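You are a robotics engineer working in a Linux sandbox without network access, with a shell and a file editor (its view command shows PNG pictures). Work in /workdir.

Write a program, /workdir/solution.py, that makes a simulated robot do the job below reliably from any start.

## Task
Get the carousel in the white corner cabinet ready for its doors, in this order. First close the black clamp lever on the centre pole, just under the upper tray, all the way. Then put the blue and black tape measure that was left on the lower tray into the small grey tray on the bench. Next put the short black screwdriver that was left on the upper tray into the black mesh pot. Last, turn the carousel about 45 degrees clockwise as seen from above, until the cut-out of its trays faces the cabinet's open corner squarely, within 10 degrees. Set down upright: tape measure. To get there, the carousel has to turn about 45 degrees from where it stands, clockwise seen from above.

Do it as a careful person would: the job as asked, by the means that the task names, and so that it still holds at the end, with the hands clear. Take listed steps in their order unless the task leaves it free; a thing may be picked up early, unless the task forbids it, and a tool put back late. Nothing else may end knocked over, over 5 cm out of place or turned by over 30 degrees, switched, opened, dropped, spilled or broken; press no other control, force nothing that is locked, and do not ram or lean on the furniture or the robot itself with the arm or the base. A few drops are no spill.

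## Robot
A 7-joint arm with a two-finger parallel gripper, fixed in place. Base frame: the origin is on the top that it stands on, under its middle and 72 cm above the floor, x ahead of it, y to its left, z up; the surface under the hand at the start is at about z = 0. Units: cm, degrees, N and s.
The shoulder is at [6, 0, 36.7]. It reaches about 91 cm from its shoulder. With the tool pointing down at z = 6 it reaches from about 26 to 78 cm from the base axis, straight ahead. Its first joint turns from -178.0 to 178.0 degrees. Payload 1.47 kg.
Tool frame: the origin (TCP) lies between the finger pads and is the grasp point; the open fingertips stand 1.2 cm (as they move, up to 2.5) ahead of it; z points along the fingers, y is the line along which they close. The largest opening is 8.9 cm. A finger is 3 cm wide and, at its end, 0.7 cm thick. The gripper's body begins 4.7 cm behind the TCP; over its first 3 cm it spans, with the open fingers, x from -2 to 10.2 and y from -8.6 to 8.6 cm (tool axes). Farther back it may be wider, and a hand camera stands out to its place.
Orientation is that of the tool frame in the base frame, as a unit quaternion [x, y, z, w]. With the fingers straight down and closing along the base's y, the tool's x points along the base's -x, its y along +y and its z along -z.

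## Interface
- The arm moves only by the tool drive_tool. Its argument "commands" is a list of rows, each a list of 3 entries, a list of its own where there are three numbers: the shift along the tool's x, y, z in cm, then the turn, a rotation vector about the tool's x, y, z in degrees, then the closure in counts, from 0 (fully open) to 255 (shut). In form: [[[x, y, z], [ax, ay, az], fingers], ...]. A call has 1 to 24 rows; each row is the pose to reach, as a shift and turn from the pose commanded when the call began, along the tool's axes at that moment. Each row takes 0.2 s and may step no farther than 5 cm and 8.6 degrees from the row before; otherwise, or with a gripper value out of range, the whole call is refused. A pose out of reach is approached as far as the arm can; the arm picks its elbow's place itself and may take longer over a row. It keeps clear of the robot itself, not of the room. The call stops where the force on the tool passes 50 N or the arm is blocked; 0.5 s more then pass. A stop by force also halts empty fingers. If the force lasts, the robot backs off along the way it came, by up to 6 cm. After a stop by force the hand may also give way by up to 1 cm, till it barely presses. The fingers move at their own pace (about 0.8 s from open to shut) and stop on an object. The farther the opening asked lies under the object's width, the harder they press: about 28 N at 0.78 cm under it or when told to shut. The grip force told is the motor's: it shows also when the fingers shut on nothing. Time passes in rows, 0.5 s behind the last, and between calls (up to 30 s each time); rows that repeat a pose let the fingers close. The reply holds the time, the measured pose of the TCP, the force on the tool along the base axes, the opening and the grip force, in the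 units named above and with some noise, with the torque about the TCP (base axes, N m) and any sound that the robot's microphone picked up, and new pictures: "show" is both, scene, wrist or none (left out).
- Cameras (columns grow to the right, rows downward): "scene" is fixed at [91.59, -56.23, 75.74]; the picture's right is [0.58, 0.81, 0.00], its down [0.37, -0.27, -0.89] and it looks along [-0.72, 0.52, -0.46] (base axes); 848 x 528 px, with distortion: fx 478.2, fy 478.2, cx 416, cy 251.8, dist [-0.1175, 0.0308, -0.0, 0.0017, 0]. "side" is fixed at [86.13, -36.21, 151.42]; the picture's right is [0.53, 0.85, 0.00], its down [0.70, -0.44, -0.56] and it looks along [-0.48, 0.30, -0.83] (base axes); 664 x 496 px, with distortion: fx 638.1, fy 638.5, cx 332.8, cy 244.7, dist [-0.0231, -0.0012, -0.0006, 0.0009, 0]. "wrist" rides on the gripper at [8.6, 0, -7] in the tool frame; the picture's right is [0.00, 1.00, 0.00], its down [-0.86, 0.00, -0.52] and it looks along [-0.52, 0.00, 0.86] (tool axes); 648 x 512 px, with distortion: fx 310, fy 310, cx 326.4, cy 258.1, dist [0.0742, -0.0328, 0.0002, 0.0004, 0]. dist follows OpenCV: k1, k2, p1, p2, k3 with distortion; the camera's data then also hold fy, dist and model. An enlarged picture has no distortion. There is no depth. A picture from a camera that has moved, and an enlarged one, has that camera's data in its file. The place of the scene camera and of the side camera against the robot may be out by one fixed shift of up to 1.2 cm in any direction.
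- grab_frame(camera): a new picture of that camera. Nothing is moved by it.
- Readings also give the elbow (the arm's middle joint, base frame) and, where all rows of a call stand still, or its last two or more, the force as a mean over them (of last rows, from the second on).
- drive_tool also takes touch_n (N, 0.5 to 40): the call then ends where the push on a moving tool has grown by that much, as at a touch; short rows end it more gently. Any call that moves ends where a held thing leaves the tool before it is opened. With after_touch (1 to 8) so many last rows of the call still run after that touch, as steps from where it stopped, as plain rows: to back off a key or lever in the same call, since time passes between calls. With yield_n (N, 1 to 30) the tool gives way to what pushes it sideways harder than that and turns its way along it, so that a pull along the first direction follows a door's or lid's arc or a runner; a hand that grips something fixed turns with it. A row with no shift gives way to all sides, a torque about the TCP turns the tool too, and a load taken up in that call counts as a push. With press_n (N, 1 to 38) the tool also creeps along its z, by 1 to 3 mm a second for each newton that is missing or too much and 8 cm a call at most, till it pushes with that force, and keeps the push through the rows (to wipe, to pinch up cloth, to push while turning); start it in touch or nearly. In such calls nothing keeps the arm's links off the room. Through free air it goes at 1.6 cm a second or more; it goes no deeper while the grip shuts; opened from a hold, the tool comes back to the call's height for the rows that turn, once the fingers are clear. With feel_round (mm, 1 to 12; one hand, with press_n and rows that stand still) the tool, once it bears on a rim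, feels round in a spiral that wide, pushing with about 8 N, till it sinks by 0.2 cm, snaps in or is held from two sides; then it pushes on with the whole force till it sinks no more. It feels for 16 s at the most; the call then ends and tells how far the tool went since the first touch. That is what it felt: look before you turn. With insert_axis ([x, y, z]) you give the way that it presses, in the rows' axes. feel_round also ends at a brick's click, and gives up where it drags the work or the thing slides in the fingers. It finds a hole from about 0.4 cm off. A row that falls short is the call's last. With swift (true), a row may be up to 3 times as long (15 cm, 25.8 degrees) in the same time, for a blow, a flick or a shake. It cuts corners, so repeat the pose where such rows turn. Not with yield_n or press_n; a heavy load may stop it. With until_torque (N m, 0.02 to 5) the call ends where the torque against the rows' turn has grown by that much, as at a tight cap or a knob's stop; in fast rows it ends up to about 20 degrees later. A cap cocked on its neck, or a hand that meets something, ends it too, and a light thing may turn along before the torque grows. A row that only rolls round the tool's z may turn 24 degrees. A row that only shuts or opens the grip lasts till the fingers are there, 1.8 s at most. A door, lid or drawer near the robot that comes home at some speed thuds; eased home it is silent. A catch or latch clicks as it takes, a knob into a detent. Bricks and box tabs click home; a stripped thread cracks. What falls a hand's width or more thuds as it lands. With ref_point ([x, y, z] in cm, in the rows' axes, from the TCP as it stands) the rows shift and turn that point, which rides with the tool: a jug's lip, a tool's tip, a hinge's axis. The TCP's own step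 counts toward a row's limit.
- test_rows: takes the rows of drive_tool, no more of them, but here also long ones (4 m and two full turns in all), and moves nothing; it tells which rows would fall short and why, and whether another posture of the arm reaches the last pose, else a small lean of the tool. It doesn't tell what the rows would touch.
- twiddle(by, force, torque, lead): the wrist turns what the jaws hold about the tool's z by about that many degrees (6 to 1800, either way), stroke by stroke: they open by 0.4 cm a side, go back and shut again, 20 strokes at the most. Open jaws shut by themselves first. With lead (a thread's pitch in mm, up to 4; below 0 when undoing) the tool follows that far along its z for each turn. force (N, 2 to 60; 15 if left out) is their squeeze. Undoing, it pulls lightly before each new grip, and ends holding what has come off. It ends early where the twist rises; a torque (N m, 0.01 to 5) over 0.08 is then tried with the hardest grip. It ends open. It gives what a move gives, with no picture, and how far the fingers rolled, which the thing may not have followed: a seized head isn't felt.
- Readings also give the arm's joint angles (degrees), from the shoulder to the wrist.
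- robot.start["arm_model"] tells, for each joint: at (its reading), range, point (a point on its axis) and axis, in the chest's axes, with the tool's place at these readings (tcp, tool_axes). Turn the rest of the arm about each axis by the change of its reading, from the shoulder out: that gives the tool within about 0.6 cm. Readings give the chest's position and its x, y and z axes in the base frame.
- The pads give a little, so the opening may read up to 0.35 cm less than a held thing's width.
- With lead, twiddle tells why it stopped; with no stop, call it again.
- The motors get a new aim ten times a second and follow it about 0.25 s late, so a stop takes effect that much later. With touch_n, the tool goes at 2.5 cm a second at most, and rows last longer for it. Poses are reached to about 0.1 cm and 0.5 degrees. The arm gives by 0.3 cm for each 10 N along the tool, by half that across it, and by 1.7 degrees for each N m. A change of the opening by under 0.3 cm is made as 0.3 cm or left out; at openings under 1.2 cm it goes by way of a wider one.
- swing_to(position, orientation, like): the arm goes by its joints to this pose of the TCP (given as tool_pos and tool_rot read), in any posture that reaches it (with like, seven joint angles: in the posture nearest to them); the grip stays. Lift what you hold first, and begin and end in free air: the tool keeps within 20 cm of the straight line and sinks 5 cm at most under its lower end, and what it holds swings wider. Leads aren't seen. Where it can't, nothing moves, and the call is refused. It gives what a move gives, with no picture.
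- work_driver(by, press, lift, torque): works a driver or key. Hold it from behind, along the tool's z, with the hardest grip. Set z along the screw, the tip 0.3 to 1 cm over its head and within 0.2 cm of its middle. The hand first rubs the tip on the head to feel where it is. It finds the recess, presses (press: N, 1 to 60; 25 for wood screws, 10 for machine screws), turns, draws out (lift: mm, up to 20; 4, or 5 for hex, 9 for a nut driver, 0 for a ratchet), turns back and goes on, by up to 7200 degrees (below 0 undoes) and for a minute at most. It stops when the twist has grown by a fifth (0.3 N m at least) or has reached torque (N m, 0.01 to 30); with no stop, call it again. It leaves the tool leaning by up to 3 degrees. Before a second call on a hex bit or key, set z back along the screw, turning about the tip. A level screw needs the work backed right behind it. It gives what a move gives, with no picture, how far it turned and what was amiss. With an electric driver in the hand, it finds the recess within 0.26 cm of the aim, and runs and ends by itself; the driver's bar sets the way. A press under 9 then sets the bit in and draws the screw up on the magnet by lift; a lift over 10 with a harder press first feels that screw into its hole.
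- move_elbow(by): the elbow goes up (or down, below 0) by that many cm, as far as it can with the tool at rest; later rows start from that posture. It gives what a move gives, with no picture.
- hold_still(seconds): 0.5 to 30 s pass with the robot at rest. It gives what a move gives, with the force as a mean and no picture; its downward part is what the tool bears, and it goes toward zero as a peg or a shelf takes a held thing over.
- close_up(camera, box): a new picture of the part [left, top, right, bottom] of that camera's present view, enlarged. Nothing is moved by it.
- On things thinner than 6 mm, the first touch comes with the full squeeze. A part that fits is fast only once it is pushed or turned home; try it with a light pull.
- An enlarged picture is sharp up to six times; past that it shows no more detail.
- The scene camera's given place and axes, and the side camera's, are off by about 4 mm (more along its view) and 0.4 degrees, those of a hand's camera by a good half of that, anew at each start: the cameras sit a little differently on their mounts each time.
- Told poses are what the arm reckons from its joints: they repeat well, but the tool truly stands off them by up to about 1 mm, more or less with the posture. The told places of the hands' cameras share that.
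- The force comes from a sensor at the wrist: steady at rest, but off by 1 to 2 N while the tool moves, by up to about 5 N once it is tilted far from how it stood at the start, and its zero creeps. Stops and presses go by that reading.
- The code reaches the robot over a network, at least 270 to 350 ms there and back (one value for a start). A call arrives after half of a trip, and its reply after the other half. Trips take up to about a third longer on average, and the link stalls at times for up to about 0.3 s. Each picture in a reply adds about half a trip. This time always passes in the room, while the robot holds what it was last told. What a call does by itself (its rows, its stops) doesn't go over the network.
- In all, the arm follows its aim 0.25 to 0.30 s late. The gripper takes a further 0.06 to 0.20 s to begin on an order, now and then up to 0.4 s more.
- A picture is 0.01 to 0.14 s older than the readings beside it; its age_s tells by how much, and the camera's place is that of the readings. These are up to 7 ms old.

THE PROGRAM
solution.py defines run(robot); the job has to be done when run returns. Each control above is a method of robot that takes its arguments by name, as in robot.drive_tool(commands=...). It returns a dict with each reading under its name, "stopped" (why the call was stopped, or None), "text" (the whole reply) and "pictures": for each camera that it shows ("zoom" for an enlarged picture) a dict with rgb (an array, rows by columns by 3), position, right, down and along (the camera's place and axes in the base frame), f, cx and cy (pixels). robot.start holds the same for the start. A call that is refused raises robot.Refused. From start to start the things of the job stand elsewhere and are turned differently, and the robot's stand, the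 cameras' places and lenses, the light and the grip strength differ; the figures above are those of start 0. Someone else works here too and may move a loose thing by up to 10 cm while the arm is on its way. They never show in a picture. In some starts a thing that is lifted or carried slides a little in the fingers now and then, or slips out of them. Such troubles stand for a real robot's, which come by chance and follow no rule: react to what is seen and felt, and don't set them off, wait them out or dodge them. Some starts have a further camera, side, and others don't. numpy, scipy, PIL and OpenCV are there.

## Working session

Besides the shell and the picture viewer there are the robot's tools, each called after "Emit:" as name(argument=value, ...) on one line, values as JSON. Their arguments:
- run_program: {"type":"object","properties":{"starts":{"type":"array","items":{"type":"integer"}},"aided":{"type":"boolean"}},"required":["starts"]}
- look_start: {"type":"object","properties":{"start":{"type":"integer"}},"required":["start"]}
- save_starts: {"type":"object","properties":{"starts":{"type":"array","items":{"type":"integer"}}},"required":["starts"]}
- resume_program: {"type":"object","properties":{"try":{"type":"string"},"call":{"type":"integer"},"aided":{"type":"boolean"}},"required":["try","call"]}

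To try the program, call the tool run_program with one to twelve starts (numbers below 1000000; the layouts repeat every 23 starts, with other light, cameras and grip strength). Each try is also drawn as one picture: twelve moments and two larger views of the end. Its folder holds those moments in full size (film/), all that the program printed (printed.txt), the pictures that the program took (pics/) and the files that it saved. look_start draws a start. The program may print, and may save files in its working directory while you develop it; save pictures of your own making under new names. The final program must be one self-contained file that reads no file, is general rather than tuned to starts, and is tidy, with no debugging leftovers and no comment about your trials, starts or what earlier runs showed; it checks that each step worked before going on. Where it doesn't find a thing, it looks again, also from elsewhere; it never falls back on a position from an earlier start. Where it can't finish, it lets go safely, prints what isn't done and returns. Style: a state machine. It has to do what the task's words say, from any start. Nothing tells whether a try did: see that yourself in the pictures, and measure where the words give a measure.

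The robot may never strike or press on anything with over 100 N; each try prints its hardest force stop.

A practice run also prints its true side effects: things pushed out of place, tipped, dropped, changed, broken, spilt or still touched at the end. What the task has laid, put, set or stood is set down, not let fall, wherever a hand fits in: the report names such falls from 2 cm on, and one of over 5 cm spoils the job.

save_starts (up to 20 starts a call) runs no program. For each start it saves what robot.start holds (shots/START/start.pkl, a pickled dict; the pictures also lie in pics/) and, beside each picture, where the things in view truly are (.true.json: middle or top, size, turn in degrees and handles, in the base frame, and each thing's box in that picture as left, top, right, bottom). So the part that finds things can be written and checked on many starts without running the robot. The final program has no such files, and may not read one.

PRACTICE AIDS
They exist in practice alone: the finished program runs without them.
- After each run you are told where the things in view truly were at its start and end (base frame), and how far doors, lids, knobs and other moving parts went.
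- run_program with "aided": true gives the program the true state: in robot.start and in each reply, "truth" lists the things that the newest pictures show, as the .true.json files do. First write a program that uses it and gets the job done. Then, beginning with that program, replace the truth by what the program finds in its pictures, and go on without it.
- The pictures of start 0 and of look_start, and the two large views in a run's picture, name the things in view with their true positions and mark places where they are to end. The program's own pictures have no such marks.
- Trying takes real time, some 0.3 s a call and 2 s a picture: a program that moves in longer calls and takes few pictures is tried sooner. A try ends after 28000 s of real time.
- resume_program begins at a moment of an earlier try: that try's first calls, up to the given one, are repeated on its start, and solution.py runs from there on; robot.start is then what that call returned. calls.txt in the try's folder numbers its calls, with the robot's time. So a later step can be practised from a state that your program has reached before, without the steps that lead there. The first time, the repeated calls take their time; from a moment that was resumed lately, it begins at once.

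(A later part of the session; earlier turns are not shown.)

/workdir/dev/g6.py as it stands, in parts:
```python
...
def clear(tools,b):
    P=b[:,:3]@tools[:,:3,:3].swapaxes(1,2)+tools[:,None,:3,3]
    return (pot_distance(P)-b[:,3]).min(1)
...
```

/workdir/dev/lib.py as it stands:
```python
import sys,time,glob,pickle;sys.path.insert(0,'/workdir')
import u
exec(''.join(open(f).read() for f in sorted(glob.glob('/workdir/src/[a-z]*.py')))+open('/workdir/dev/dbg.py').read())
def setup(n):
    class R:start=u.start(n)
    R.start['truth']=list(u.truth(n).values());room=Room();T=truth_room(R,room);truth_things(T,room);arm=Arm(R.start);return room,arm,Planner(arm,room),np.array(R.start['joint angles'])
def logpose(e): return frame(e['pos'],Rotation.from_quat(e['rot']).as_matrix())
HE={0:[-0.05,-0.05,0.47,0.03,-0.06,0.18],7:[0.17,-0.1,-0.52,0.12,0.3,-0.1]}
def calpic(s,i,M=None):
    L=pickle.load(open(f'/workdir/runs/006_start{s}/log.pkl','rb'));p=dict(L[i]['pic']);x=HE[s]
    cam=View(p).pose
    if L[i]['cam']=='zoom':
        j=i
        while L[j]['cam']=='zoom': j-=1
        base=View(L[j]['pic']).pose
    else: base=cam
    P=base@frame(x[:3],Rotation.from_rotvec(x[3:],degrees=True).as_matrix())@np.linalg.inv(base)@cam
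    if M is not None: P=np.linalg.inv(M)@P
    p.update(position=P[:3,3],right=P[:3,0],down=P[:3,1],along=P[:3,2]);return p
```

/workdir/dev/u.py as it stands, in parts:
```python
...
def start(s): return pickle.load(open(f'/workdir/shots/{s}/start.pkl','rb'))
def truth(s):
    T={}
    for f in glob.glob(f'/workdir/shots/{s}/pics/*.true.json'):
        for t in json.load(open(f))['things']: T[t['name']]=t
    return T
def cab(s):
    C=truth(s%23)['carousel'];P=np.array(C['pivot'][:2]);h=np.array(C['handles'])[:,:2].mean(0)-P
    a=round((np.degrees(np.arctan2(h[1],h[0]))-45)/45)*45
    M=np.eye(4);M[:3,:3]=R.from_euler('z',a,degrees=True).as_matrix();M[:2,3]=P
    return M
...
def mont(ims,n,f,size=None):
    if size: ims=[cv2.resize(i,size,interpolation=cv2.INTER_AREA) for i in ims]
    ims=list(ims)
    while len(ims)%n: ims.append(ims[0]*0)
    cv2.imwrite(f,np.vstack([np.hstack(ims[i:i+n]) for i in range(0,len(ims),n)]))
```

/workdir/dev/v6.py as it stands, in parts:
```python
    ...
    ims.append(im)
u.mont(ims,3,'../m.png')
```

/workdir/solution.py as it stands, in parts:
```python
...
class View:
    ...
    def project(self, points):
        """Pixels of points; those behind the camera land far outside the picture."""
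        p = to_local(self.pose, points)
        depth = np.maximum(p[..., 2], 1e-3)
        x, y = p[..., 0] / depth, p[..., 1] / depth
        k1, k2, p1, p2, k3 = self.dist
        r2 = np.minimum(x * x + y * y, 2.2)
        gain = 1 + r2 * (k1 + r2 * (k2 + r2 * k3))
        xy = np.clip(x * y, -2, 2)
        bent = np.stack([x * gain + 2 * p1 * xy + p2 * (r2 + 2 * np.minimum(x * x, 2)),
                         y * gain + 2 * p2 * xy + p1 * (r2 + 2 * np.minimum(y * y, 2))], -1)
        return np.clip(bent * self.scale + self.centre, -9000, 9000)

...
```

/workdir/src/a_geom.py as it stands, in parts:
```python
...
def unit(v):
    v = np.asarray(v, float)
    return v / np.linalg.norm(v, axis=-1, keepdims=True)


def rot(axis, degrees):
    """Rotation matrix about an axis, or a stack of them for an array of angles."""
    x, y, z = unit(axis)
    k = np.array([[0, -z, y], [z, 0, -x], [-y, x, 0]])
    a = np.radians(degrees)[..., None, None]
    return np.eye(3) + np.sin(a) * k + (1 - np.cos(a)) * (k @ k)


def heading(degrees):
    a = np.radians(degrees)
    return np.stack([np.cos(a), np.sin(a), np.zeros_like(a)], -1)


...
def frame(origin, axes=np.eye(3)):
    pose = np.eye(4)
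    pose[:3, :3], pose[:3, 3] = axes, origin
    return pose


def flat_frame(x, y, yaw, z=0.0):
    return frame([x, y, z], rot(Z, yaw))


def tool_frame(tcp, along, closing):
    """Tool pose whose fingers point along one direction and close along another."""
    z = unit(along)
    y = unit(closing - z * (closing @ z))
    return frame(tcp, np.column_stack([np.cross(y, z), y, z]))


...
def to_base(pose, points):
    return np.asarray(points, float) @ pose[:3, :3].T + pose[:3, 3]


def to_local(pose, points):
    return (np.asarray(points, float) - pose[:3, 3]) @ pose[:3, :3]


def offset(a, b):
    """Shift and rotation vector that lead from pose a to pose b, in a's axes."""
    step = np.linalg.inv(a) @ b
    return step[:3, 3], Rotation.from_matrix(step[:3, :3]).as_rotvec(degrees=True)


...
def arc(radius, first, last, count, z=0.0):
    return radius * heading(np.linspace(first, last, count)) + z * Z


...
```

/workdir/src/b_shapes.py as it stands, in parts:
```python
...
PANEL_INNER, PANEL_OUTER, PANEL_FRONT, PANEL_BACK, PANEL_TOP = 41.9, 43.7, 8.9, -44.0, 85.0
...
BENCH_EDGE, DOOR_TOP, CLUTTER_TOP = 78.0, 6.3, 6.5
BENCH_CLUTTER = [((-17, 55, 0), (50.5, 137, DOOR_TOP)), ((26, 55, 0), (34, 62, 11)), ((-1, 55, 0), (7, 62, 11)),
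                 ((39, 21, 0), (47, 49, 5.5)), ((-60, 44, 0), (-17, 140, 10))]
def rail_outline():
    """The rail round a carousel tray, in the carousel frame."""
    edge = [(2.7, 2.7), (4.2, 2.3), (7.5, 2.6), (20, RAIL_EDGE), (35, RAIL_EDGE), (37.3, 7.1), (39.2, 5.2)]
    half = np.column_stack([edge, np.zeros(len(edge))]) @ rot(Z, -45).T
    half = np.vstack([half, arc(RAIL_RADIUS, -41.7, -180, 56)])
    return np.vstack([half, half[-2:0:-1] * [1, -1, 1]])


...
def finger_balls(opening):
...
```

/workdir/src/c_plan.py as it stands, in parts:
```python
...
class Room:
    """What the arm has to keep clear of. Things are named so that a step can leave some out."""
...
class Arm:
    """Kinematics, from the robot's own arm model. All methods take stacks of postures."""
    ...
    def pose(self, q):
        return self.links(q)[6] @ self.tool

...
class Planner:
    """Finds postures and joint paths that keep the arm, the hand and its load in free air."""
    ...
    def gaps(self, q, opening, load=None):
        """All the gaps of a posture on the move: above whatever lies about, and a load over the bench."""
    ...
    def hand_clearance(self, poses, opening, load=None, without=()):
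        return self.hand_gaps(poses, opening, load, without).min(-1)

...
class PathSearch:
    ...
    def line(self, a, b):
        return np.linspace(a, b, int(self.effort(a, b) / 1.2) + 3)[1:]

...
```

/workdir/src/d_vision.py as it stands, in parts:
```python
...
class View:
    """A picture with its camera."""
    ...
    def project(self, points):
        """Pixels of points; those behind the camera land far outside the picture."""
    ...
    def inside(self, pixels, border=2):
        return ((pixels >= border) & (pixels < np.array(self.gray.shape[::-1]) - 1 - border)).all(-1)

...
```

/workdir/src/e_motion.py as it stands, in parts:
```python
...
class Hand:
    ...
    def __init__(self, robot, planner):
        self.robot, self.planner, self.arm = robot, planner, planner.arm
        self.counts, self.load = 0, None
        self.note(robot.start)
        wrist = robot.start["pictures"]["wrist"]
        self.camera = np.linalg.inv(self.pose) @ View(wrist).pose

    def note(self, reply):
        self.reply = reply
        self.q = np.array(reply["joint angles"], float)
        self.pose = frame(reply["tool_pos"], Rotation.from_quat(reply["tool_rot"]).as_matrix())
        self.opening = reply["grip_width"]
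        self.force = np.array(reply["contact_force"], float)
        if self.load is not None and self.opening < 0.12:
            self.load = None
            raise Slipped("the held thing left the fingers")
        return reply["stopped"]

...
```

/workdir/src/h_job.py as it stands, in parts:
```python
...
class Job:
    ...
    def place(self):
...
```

```bash
cd /workdir/dev; python3 - <<'E'
from lib import *
S=list(range(23))+list(range(1012,1052));ims=[]
for s in S:
    st=u.start(s);M=u.cab(s);T=u.truth(s)
    room=Room();room.cabinet=M;room.turn=45;arm=Arm(st);pl=Planner(arm,room);q=np.array(st['joint angles'],float)
    Q=np.tile(q,(36,1));Q[:,6]=np.linspace(-170,170,36)
    g=pl.hand_clearance(arm.pose(Q),8.89)
    piv=T.get('carousel',{}).get('pivot')
    if s<23 or s%4==0: print(s,s%23,'tcp',to_local(M,st['tool_pos']).round(),'J7 %4d'%q[6],'hand clr %.1f min %.1f'%(pl.hand_clearance(arm.pose(q),8.89)[0],g.min()),'all %.1f'%pl.gaps(q,8.89).min(),'scene',to_local(M,st['pictures']['scene']['position']).round(),piv and np.allclose(piv[:2],M[:2,3]),T.get('carousel',{}).get('now'))
    im=cv2.resize(st['pictures']['wrist']['rgb'][:,:,::-1],(200,158),interpolation=cv2.INTER_AREA).copy();cv2.putText(im,str(s),(4,16),0,.6,(0,255,0),2);ims.append(im)
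u.mont(ims[:40],8,'../m.png')
E
```

```text
0 0 tcp [61. 10. 70.] J7 -145 hand clr 17.0 min 15.7 all 5.8 scene [126.  70.  76.] True 45.0
1 1 tcp [38. -7. 67.] J7 -124 hand clr 4.0 min 0.5 all 2.8 scene [137.  70.  63.] True 45.0
2 2 tcp [51.  4. 70.] J7 -141 hand clr 13.8 min 11.9 all 5.7 scene [162.  74.  79.] True 45.0
3 3 tcp [68. 11. 59.] J7 -152 hand clr 23.1 min 21.7 all 5.7 scene [133.  81.  58.] True 45.0
4 4 tcp [ 31. -12.  67.] J7  -94 hand clr 0.2 min -1.5 all -0.8 scene [169.  26.  49.] True 45.0
5 5 tcp [68.  8. 59.] J7 -153 hand clr 24.2 min 22.4 all 5.8 scene [164.  33.  48.] True 45.0
6 6 tcp [42. -4. 67.] J7 -114 hand clr 7.0 min 3.9 all 2.6 scene [157.  55.  56.] True 45.0
7 7 tcp [ 34. -13.  67.] J7 -108 hand clr -0.9 min -1.6 all -0.9 scene [145.  93.  91.] True 45.0
8 8 tcp [45. 10. 67.] J7 -136 hand clr 10.9 min 4.4 all 4.6 scene [132.  79.  62.] True 45.0
9 9 tcp [69. 12. 59.] J7 -159 hand clr 23.1 min 21.8 all 5.4 scene [129.  74.  62.] True 45.0
10 10 tcp [53.  3. 59.] J7 -141 hand clr 14.4 min 14.4 all 5.9 scene [131.  66.  56.] True 45.0
11 11 tcp [ 32. -12.  67.] J7 -101 hand clr 0.6 min -1.1 all -0.0 scene [172.  18.  53.] True 45.0
12 12 tcp [67. 11. 59.] J7 -148 hand clr 22.5 min 20.6 all 6.1 scene [153.  63.  48.] True 45.0
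13 13 tcp [69. 15. 59.] J7 -148 hand clr 21.4 min 20.7 all 5.8 scene [113.  91.  68.] True 45.0
14 14 tcp [46. -0. 67.] J7 -144 hand clr 13.1 min 7.0 all 6.6 scene [145.  67.  57.] True 45.0
15 15 tcp [45.  0. 67.] J7 -124 hand clr 8.5 min 6.5 all 3.4 scene [162.  50.  55.] True 45.0
16 16 tcp [49.  1. 67.] J7 -139 hand clr 13.4 min 9.9 all 6.0 scene [158.  91.  70.] True 45.0
17 17 tcp [45. -1. 67.] J7 -137 hand clr 10.0 min 6.4 all 5.6 scene [174.  -4.  57.] True 45.0
18 18 tcp [46.  1. 67.] J7 -145 hand clr 13.5 min 7.5 all 3.0 scene [165.  18.  57.] True 45.0
19 19 tcp [ 31. -12.  67.] J7  -95 hand clr 0.3 min -1.5 all -1.1 scene [182.  69.  59.] True 45.0
20 20 tcp [ 33. -12.  67.] J7  -95 hand clr 0.2 min -0.7 all -1.2 scene [143.  67.  59.] True 45.0
21 21 tcp [52.  2. 67.] J7 -141 hand clr 16.4 min 13.3 all 6.4 scene [166.  79.  73.] True 45.0
22 22 tcp [58.  9. 67.] J7 -139 hand clr 15.9 min 14.2 all 6.5 scene [166.  26.  55.] True 45.0
1012 0 tcp [ 31. -12.  67.] J7  -94 hand clr -0.0 min -1.8 all -1.0 scene [134.  69.  57.] True 45.0
1016 4 tcp [68. 11. 59.] J7 -152 hand clr 22.8 min 21.2 all 5.7 scene [161.  44.  55.] True 45.0
1020 8 tcp [67. 11. 59.] J7 -147 hand clr 22.4 min 20.6 all 6.1 scene [160.  47.  56.] True 45.0
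1024 12 tcp [48.  3. 67.] J7 -132 hand clr 10.0 min 9.0 all 3.6 scene [159.  54.  52.] True 45.0
1028 16 tcp [68. 15. 59.] J7  133 hand clr 23.5 min 19.8 all 0.3 scene [162.  15.  52.] True 45.0
1032 20 tcp [67. 11. 59.] J7 -147 hand clr 22.3 min 20.2 all 6.1 scene [179.  80.  53.] True 45.0
1036 1 tcp [70. 14. 59.] J7  123 hand clr 25.5 min 21.8 all -3.6 scene [144.  65.  56.] True 45.0
1040 5 tcp [54.  5. 67.] J7 -139 hand clr 15.4 min 13.6 all 6.4 scene [162.  36.  53.] True 45.0
1044 9 tcp [68. 11. 59.] J7 -154 hand clr 23.1 min 21.8 all 5.6 scene [128.  75.  61.] True 45.0
1048 13 tcp [43. -6. 70.] J7 -102 hand clr 5.5 min 2.3 all 0.6 scene [198.  51.  62.] True 45.0
```

View /workdir/m.png

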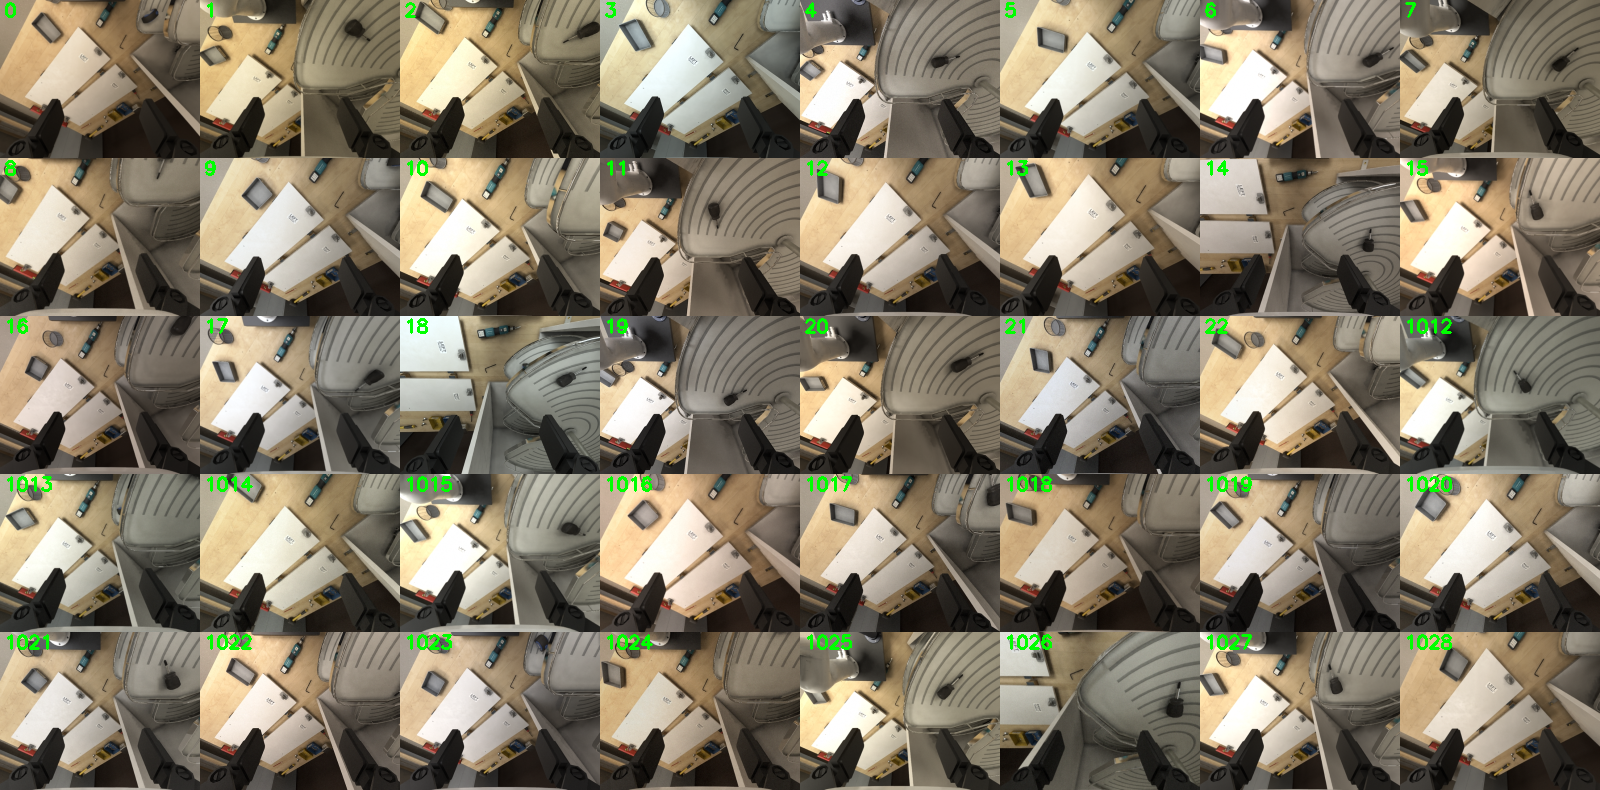

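```bash
cd /workdir/dev; cat > v7.py <<'E'
from lib import *
S=list(range(23))+list(range(1012,1052))
# average pictures on planes in the cabinet's frame
def avg(cams,o,a,b,ra,rb,res):
    A,B=np.meshgrid(np.arange(ra[0],ra[1],res),np.arange(rb[1],rb[0],-res));P=np.array(o)+A[...,None]*np.array(a)+B[...,None]*np.array(b)
    acc=np.zeros(A.shape+(3,));n=np.zeros(A.shape)
    for s in S:
        st=u.start(s);M=u.cab(s)
        for c in cams:
            v=View(st['pictures'][c]);uv=v.project(to_base(M,P)).astype(np.float32);ok=v.inside(uv)
            acc+=cv2.remap(v.rgb,uv[...,0],uv[...,1],1)*ok[...,None];n+=ok
    im=(acc/np.maximum(n,1)[...,None]).astype(np.uint8)[...,::-1].copy()
    for x in np.arange(np.ceil(ra[0]/10)*10,ra[1],10):
        i=int(round((x-ra[0])/res));cv2.line(im,(i,0),(i,8),(0,0,255),1);cv2.putText(im,'%g'%x,(i+2,18),0,.4,(0,0,255),1)
    for y in np.arange(np.ceil(rb[0]/10)*10,rb[1],10):
        i=int(round((rb[1]-y)/res));cv2.line(im,(0,i),(8,i),(0,0,255),1);cv2.putText(im,'%g'%y,(10,i+4),0,.4,(0,0,255),1)
    return im
U,V=heading(-45),heading(45)
a=avg(['side'],[0,0,0],V,-U,(-60,150),(-100,60),0.25)
b=avg(['scene'],43.7*V,-U,Z,(-70,60),(-20,140),0.25)
cv2.imwrite('../m.png',np.hstack([a,b]))
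E
python3 v7.py
```

```text
(no output)
```

View /workdir/m.png

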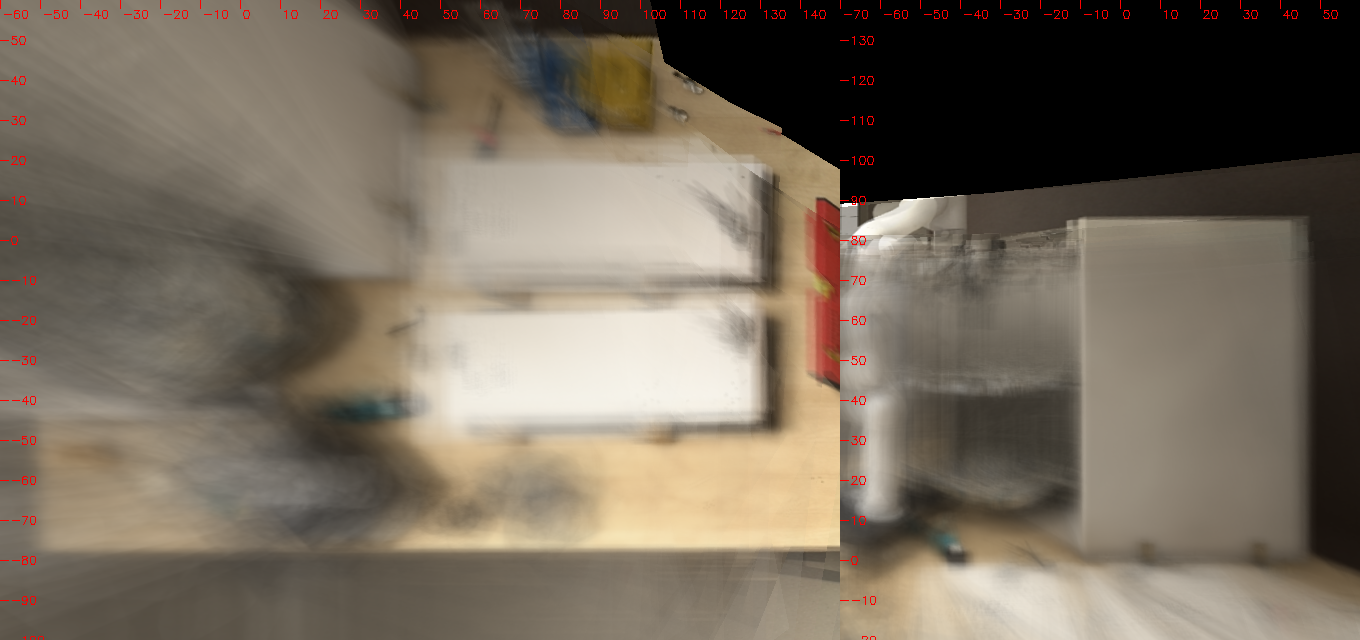

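```bash
cd /workdir/dev; cat v5.py; cat > v8.py <<'E'
from lib import *
S=list(range(23))+list(range(1012,1052))
def sample(img,uv):
    sh=uv.shape[:-1];uv=uv.reshape(-1,2).astype(np.float32);n=len(uv);pad=(-n)%1000;uv=np.vstack([uv,np.zeros((pad,2),np.float32)]).reshape(-1,1000,2)
    return cv2.remap(img,uv,None,1).reshape(-1,*img.shape[2:])[:n].reshape(sh+img.shape[2:])
def scan(name,a,b,dirs,cams=('scene','wrist','side')):
    a,b=np.array(a,float),np.array(b,float);offs=np.arange(-3,3.01,.1);B=flat_frame(0,0,-45)
    for c in cams:
        tot=np.zeros((len(offs),)*len(dirs));cnt=0
        G=np.stack(np.meshgrid(*[offs]*len(dirs),indexing='ij'),-1)@np.array(dirs,float)
        for s in S:
            v=VW[s,c];M=u.cab(s)@B;P=to_base(M,np.linspace(a,b,12)+G[...,None,:]);uv=v.project(P);t=unit(v.project(P+M[:3,:3]@unit(b-a)*.1)-uv+1e-9)
            g=sample(v.g,uv);r=np.abs(-g[...,0]*t[...,1]+g[...,1]*t[...,0]);tot+=(np.tanh(r/.05)*v.inside(uv)).mean(-1)
        if len(dirs)==1:
            pk=[(round(offs[i],1),round(tot[i],1)) for i in range(1,len(offs)-1) if tot[i]>tot[i-1] and tot[i]>=tot[i+1] and tot[i]>np.median(tot)*1.2];print(name,c,[(float(a),float(b)) for a,b in pk],'med %.1f'%np.median(tot))
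        else:
            mx=cv2.dilate(tot,np.ones((9,9)));ij=np.argwhere((tot==mx));ij=sorted(ij,key=lambda k:-tot[tuple(k)])[:4];print(name,c,[(round(float(offs[i]),1),round(float(offs[j]),1),round(float(tot[i,j]),1)) for i,j in ij],'med %.1f'%np.median(tot))
VW={}
for s in S:
    for c,p in u.start(s)['pictures'].items():
        v=VW[s,c]=View(p);L=cv2.GaussianBlur(np.log(v.gray+12),(0,0),1.0);v.g=np.dstack([cv2.Sobel(L,-1,1,0),cv2.Sobel(L,-1,0,1)])/8;v.rgb=None
if __name__=='__main__':
    scan('R front',(9,43,5),(9,43,65),[X,Y],('wrist','scene'))
    scan('L front',(43,9,15),(43,9,65),[X,Y],('wrist','scene'))
    scan('R rear u',(-47,43.7,5),(-47,43.7,65),[X],('scene','side'))
    scan('R foot v',(-40,43.7,0),(8,43.7,0),[Y])
    scan('bench u',(77.7,40,0),(77.7,110,0),[X])
    scan('door1 u,z',(48.5,58,5),(48.5,110,5),[X,Z],('scene','wrist'))
    for uu in (48.5,17,12,-18): scan('door u %g'%uu,(uu,58,5.8),(uu,110,5.8),[X])
    scan('door v',(20,55,5.8),(45,55,5.8),[Y]);scan('door v',(-15,55,5.8),(10,55,5.8),[Y])
E
python3 v8.py
```

```text
from lib import *
def sample(im,px):
    sh=px.shape[:-1];p=px.reshape(-1,sh[-1],2).astype(np.float32)
    return cv2.remap(im,p[...,0],p[...,1],cv2.INTER_LINEAR,borderMode=cv2.BORDER_REPLICATE).reshape(sh+im.shape[2:])
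def marks(v,car,z):
    off=np.arange(-1.7,1.71,0.05);b=np.arange(54,307,2.)
    P=(RIB_RADII[:,None,None,None]+off[:,None])*heading(b)[:,None,:]+z*Z
    px=v.project(to_base(car,P));g=sample(np.log(v.gray+8),px)
    k=np.r_[np.ones(7)/14,-np.ones(15)/15,np.ones(7)/14]
    from scipy.ndimage import correlate1d
    r=correlate1d(g,k,axis=-1)[...,14:-14];i=r.argmax(-1).clip(1,r.shape[-1]-2)
    a,c,d=(np.take_along_axis(r,(i+j)[...,None],-1)[...,0] for j in(-1,0,1))
    o=off[14:-14][i]+0.05*np.clip((a-d)/(2*(a-2*c+d)-1e-9),-1,1)
    sc=np.linalg.norm(px[...,-1,:]-px[...,0,:],axis=-1)/3.4
    gl=np.take_along_axis(g,(i+14-11)[...,None],-1)[...,0];gr=np.take_along_axis(g,(i+14+11)[...,None],-1)[...,0]
    ok=v.inside(px).all(-1)&(c>0.08)&(c<0.5)&(sc>3)&(np.abs(gl-gr)<0.1)
    Q=(RIB_RADII[:,None]+o)[...,None]*heading(b)+z*Z
    return v.project(to_base(car,Q[ok])),np.broadcast_to(RIB_RADII[:,None],ok.shape)[ok],sc[ok],c[ok]
for s in (0,7):
    room,*_=setup(s);L=pickle.load(open(f'../runs/006_start{s}/log.pkl','rb'))
    E=np.eye(4);idx=[(0,40.9),(2,40.9),(5,9.4),(8,9.4),(10,9.4)]
    for mode in ('he','he+f+z'):
      x=np.zeros(12)
      for it in range(3):
        obs=[]
        E=frame(x[:3],Rotation.from_rotvec(x[3:6],degrees=True).as_matrix())
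        for i,z in idx:
            v=View(L[i]['pic']);p0=v.pose.copy();v.pose=p0@E;v.eye=v.pose[:3,3]
            px,r,sc,c=marks(v,room.carousel,z);d=v.rays(px)@v.pose[:3,:3];obs.append((p0,d,r,sc,z))
        def res(x,split=False):
            E=frame(x[:3],Rotation.from_rotvec(x[3:6],degrees=True).as_matrix());o=[]
            for p0,d,r,sc,z in obs:
                if mode!='he': d=d*[1+x[8]/100,1+x[8]/100,1];z=z+(x[9] if z>20 else x[10])
                P=p0@E;w=d@P[:3,:3].T;h=P[:3,3]+w*(z-P[2,3])/w[:,2:]
                o.append((np.linalg.norm(h[:,:2]-room.cabinet[:2,3]-x[6:8],axis=1)-r)*np.minimum(sc,12))
            return o if split else np.r_[np.concatenate(o),x*0.01]
        x=least_squares(res,x,loss='cauchy',f_scale=0.5).x
      print(s,mode,x,[(len(o),round(float(np.median(np.abs(o))),2)) for o in res(x,True)])
R front wrist [(0.6, -0.8, 40.9), (0.4, 1.1, 36.1), (2.9, -0.2, 28.7), (-1.9, 0.6, 22.5)] med 18.6
R front scene [(0.1, -1.3, 39.6), (-2.9, 2.8, 2.6), (-2.0, 3.0, 2.5)] med 25.1
L front wrist [(-0.5, 0.8, 5.9), (-2.9, -2.7, 5.4), (-2.1, 0.2, 5.3), (-2.6, -2.1, 5.3)] med 2.5
L front scene [(0.6, 1.1, 42.4), (-1.2, -0.4, 42.2)] med 31.9
R rear u scene [(0.2, 21.6)] med 12.9
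R rear u side [(0.4, 17.3), (1.3, 17.9)] med 10.8
R foot v scene [] med 31.9
R foot v wrist [(-0.9, 38.0)] med 27.4
R foot v side [] med 28.9
bench u scene [(-1.0, 28.2)] med 14.6
bench u wrist [(-0.6, 15.9)] med 5.4
bench u side [(-0.5, 35.7)] med 17.0
door1 u,z scene [(1.0, -0.3, 35.0), (1.3, -1.3, 33.8), (-2.9, 3.0, 4.2)] med 16.5
door1 u,z wrist [(1.3, 0.9, 38.4), (1.2, 1.4, 38.2), (1.7, -2.5, 36.9), (-2.1, 2.9, 2.9)] med 2.4
door u 48.5 scene [(1.2, 27.5), (1.7, 27.9), (2.3, 29.2)] med 7.7
door u 48.5 wrist [(1.3, 38.3)] med 2.2
door u 48.5 side [(1.9, 35.6)] med 10.5
door u 17 scene [] med 32.9
door u 17 wrist [(-2.7, 53.3), (2.5, 49.6)] med 34.2
door u 17 side [] med 36.2
door u 12 scene [(2.6, 33.2)] med 9.8
door u 12 wrist [(2.3, 53.3)] med 4.8
door u 12 side [(2.3, 39.7)] med 7.2
door u -18 scene [(1.1, 23.6)] med 18.0
door u -18 wrist [(1.6, 46.4)] med 24.1
door u -18 side [(1.6, 25.4)] med 17.4
door v scene [(0.2, 38.4), (0.5, 38.3)] med 28.8
door v wrist [(0.9, 59.8)] med 40.1
door v side [(0.6, 45.0)] med 30.7
door v scene [(0.1, 39.9), (0.6, 39.9), (0.8, 40.0)] med 32.2
door v wrist [(0.8, 52.4)] med 33.5
door v side [(0.5, 40.8), (0.9, 41.5), (1.1, 41.4)] med 29.4
```

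```bash
cd /workdir; sed -i 's/^PANEL_INNER, PANEL_OUTER, PANEL_FRONT, PANEL_BACK, PANEL_TOP = .*/PANEL_INNER, PANEL_OUTER, PANEL_FRONT, PANEL_BACK, PANEL_TOP = 42.1, 44.0, 9.5, -46.8, 85.5/; s/^BENCH_EDGE, DOOR_TOP, CLUTTER_TOP = .*/BENCH_EDGE, DOOR_TOP, CLUTTER_TOP = 77.2, 5.8, 6.5/' src/b_shapes.py
cat > src/d_vision.py <<'E'
# ---------------------------------------------------------------- pictures

def sample(image, pixels):
    """Interpolated values of an image at pixels of any shape."""
    flat = np.asarray(pixels, np.float32).reshape(-1, 2)
    rows = np.pad(flat, ((0, 1024 - len(flat) % 1024), (0, 0))).reshape(-1, 1024, 2)
    values = cv2.remap(image, rows, None, cv2.INTER_LINEAR, borderMode=cv2.BORDER_REPLICATE)
    return values.reshape(-1, *image.shape[2:])[:len(flat)].reshape(pixels.shape[:-1] + image.shape[2:])


def blur(image, sigma):
    return cv2.GaussianBlur(image, (0, 0), sigma)


def grid(*ranges):
    return np.stack(np.meshgrid(*ranges, indexing="ij"), -1).reshape(-1, len(ranges))


def span(reach, step):
    return np.arange(-reach, reach + step / 2, step)


class View:
    """A picture with its camera. The mount is the error in the camera's told place."""

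    def __init__(self, picture, mount=np.eye(4)):
        self.light = np.log(np.asarray(picture["rgb"], np.float32) + 12)
        self.gray = self.light.mean(2)
        self.told = frame(picture["position"], np.column_stack([picture[k] for k in ("right", "down", "along")]))
        self.pose, self.f = self.told @ mount, picture["f"]
        self.scale = np.array([self.f, picture.get("fy", self.f)])
        self.centre = np.array([picture["cx"], picture["cy"]])
        self.dist = np.array(picture.get("dist", np.zeros(5)), float)
        self.clear = np.zeros(self.gray.shape, np.float32)
        self.clear[2:-2, 2:-2] = 1

    @property
    def eye(self):
        return self.pose[:3, 3]

    def depth(self, points):
        return (points - self.eye) @ self.pose[:3, 2]

    def project(self, points):
        """Pixels of points; those behind the camera land far outside the picture."""
        p = to_local(self.pose, points)
        depth = np.maximum(p[..., 2], 1e-3)
        x, y = p[..., 0] / depth, p[..., 1] / depth
        k1, k2, p1, p2, k3 = self.dist
        r2 = np.minimum(x * x + y * y, 2.2)
        gain = 1 + r2 * (k1 + r2 * (k2 + r2 * k3))
        xy = np.clip(x * y, -2, 2)
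        bent = np.stack([x * gain + 2 * p1 * xy + p2 * (r2 + 2 * np.minimum(x * x, 2)),
                         y * gain + 2 * p2 * xy + p1 * (r2 + 2 * np.minimum(y * y, 2))], -1)
        return np.clip(bent * self.scale + self.centre, -9000, 9000)

    def hide(self, balls):
        """Mark what balls (x, y, z, radius) cover as unseen."""
        for *point, radius in balls:
            ahead = unit(point - self.eye)
            if self.depth(point) > radius and ahead @ self.pose[:3, 2] > 0.4:
                rim = to_base(tool_frame(point, ahead, self.pose[:3, 1]), arc(radius, 0, 340, 18))
                cv2.fillConvexPoly(self.clear, self.project(rim).astype(np.int32), 0)

    def sees(self, pixels):
        return sample(self.clear, pixels) > 0.5

    def shows(self, points):
        return self.sees(self.project(points))

    def rays(self, pixels):
        """Directions through pixels, in the camera's axes."""
        matrix = np.array([[self.scale[0], 0, self.centre[0]], [0, self.scale[1], self.centre[1]], [0, 0, 1]])
        flat = cv2.undistortPoints(np.asarray(pixels, float).reshape(-1, 1, 2), matrix, self.dist)[:, 0]
        return unit(np.column_stack([flat, np.ones(len(flat))]))


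# ---------------------------------------------------------------- finding the cabinet

class EdgeMap:
    """How well a picture shows an edge of each direction within some pixels of each place."""

    BINS = 16

    def __init__(self, view, spread):
        self.view = view
        dy, dx = np.gradient(blur(view.light, 1.0), axis=(0, 1))
        power = (dx * dx + dy * dy).sum(2)
        strength = power / (power + 0.002) * view.clear
        doubled = np.arctan2(2 * (dx * dy).sum(2), (dx * dx - dy * dy).sum(2))
        maps = []
        for k in range(self.BINS):
            response = blur(strength * np.exp(12 * (-np.cos(doubled - 2 * np.pi * k / self.BINS) - 1)), 1.0)
            maps.append(blur(cv2.dilate(response, np.ones((2 * spread + 1,) * 2)), 0.5 + spread / 2))
        self.maps = np.array(maps) - np.mean(maps, 0)

    def support(self, points, tangents):
        pixels = self.view.project(points)
        along = self.view.project(points + 0.2 * tangents) - pixels
        k = np.round(np.arctan2(along[..., 1], along[..., 0]) / np.pi * self.BINS).astype(int) % self.BINS
        x, y = (np.clip(pixels[..., i] + 0.5, 0, self.maps.shape[2 - i] - 1).astype(int) for i in (0, 1))
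        return self.maps[k, y, x] * self.view.clear[y, x]


def cabinet_edges(step):
    """Points and tangents on the straight edges of the cabinet, its doors and the bench, in the cabinet frame."""
    lines = [((PANEL_FRONT, side, 3), (PANEL_FRONT, side, 80)) for side in (PANEL_INNER, PANEL_OUTER)]
    lines += [((b, a, z), (b, a, top)) for (a, b, z), (_, _, top) in lines]
    lines += [((PANEL_BACK, PANEL_OUTER, 3), (PANEL_BACK, PANEL_OUTER, 80)), ((0, 0, 12), (0, 0, 70)),
              ((PANEL_BACK, PANEL_OUTER, 0), (PANEL_FRONT, PANEL_OUTER, 0)), ((BENCH_EDGE, 30, 0), (BENCH_EDGE, 120, 0))]
    for left, right in DOOR_SIDES:
        corners = np.array([(left, DOOR_ENDS[1]), (left, DOOR_ENDS[0]), (right, DOOR_ENDS[0]), (right, DOOR_ENDS[1])])
        lines += [((*a, DOOR_TOP), (*b, DOOR_TOP)) for a, b in zip(corners, corners[1:])]
    edges = [(p, unit(b - a)) for a, b in np.array(lines, float)
             for p in np.linspace(a, b, int(np.linalg.norm(b - a) / step) + 2)[1:-1]]
    return np.array(edges).swapaxes(0, 1) @ rot(Z, 45)


def edge_support(maps, places, step):
    """How well the cabinet's edges show for each of its places (x, y, yaw)."""
    points, tangents = cabinet_edges(step)
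    scores = []
    for some in np.array_split(places, len(places) // 2000 + 1):
        back = rot(Z, -some[:, 2])
        placed = points @ back + some[:, None] * [1, 1, 0], tangents @ back
        scores.append(sum(m.support(*placed).mean(1) for m in maps))
    return np.concatenate(scores)


def guess_cabinet(views):
    """The cabinet's rough frame: anywhere within reach, with its open corner towards the robot."""
    far, side, yaw = grid(np.arange(45, 90, 3.0), span(39, 3.0), np.arange(0, 360, 3.0)).T
    places = np.column_stack([(-far[:, None] * heading(yaw) - side[:, None] * heading(yaw + 90))[:, :2], yaw])
    nearby = grid(*[span(1, 1)] * 3)
    for spread, keep, step in ((7, 150, 10), (4, 30, 5), (2, 8, 3), (1, 1, 2)):
        maps = [EdgeMap(view, spread) for view in views]
        for _ in range(3 if spread < 7 else 1):
            if spread < 7:
                places = np.unique((places[:, None] + nearby * spread / 3).reshape(-1, 3).round(2), axis=0)
            places = places[np.argsort(-edge_support(maps, places, step))[:keep]]
    return flat_frame(*places[0])
E
python3 - <<'E'
p='/workdir/src/b_shapes.py';s=open(p).read()
s=s.replace('''BENCH_CLUTTER = [''','''DOOR_SIDES, DOOR_ENDS = ((-16.4, 14.3), (19.5, 49.8)), (55.8, 130.0)
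BENCH_CLUTTER = [''')
open(p,'w').write(s)
E
cd dev; cat > v9.py <<'E'
from lib import *
from multiprocessing import Pool
cv2.setNumThreads(1)
S=list(range(23))+list(range(1012,1052))
def one(s):
    st=u.start(s);M=u.cab(s);o=[]
    for cams in (('scene','wrist'),('scene','wrist','side')):
        t=time.time();V=[View(st['pictures'][c]) for c in cams];V[1].hide(np.column_stack([to_base(logpose(dict(pos=st['tool_pos'],rot=st['tool_rot'])),finger_balls(8.89)[:,:3]),finger_balls(8.89)[:,3]+.5]))
        C=guess_cabinet(V);d,r=offset(M,C);o+=[*d[:2],r[2],time.time()-t]
    return o
if __name__=='__main__':
    R=np.array(Pool(2).map(one,S));print(np.abs(R).max(0),R.std(0),R.mean(0))
    for s,r in zip(S,R):
        if np.abs(r[[0,1,2,4,5,6]]).max()>1.4: print(s,r)
E
OMP_NUM_THREADS=1 timeout 570 python3 v9.py
```

```text
[2.3  2.48 1.34 2.4  1.96 2.03 1.01 3.57] [0.75 0.93 0.49 0.12 0.68 0.74 0.35 0.15] [ 0.1  -0.32  0.25  2.08  0.05 -0.25  0.2   3.  ]
4 [ 2.3  -2.2   1.33  2.03  1.96 -1.69  1.01  2.79]
6 [-1.86 -0.03 -0.32  1.99  0.14  0.15  0.34  2.77]
16 [-1.45 -0.63 -0.    1.98 -1.63 -0.55 -0.34  2.94]
17 [ 0.87 -2.31  1.    2.01  0.53 -1.3   0.67  2.84]
19 [ 0.14 -1.84  0.67  2.12 -0.19 -1.18  0.34  3.05]
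22 [ 1.29 -2.02  1.34  2.07 -1.37 -1.36  0.01  2.94]
1019 [ 0.72 -1.48  1.01  1.99  0.54 -1.36  0.65  2.84]
1029 [ 0.87 -2.48  1.34  1.92  0.54 -1.98  1.    2.92]
1034 [-1.53 -0.36 -0.66  2.07  0.29  0.14 -0.    3.09]
1037 [-1.18 -0.86  0.01  2.04 -1.52 -1.03 -0.    2.93]
1040 [ 0.29 -1.88  0.67  2.03  0.13 -2.03  0.67  3.02]
1041 [ 1.46 -1.35  1.    2.13  1.15 -1.03  0.68  2.97]
1042 [-0.14  0.36 -0.    2.03 -1.47 -0.98 -0.    3.03]
1048 [ 0.46 -1.7   0.67  2.16  0.46 -1.7   0.67  3.26]
1049 [-0.74  1.62 -0.67  2.4  -0.28  1.56 -0.33  3.34]
1051 [ 1.71 -1.48  1.    2.1   1.54 -0.98  0.67  2.89]
```

```bash
cd /workdir/dev; python3 - <<'E'
from u import *
ims=[]
for r in ('007_start0','007_start4'):
    L=pickle.load(open(f'../runs/{r}/log.pkl','rb'))
    for i,e in enumerate(L):
        if e['cam']=='wrist':
            im=cv2.resize(e['pic']['rgb'][:,:,::-1],(260,205),interpolation=cv2.INTER_AREA).copy();cv2.putText(im,'%s %d %s'%(r[-1],i,e['tag']),(4,16),0,.5,(0,255,0),2);ims.append(im)
print(len(ims));mont(ims,6,'../m.png')
E
```

```text
32
```

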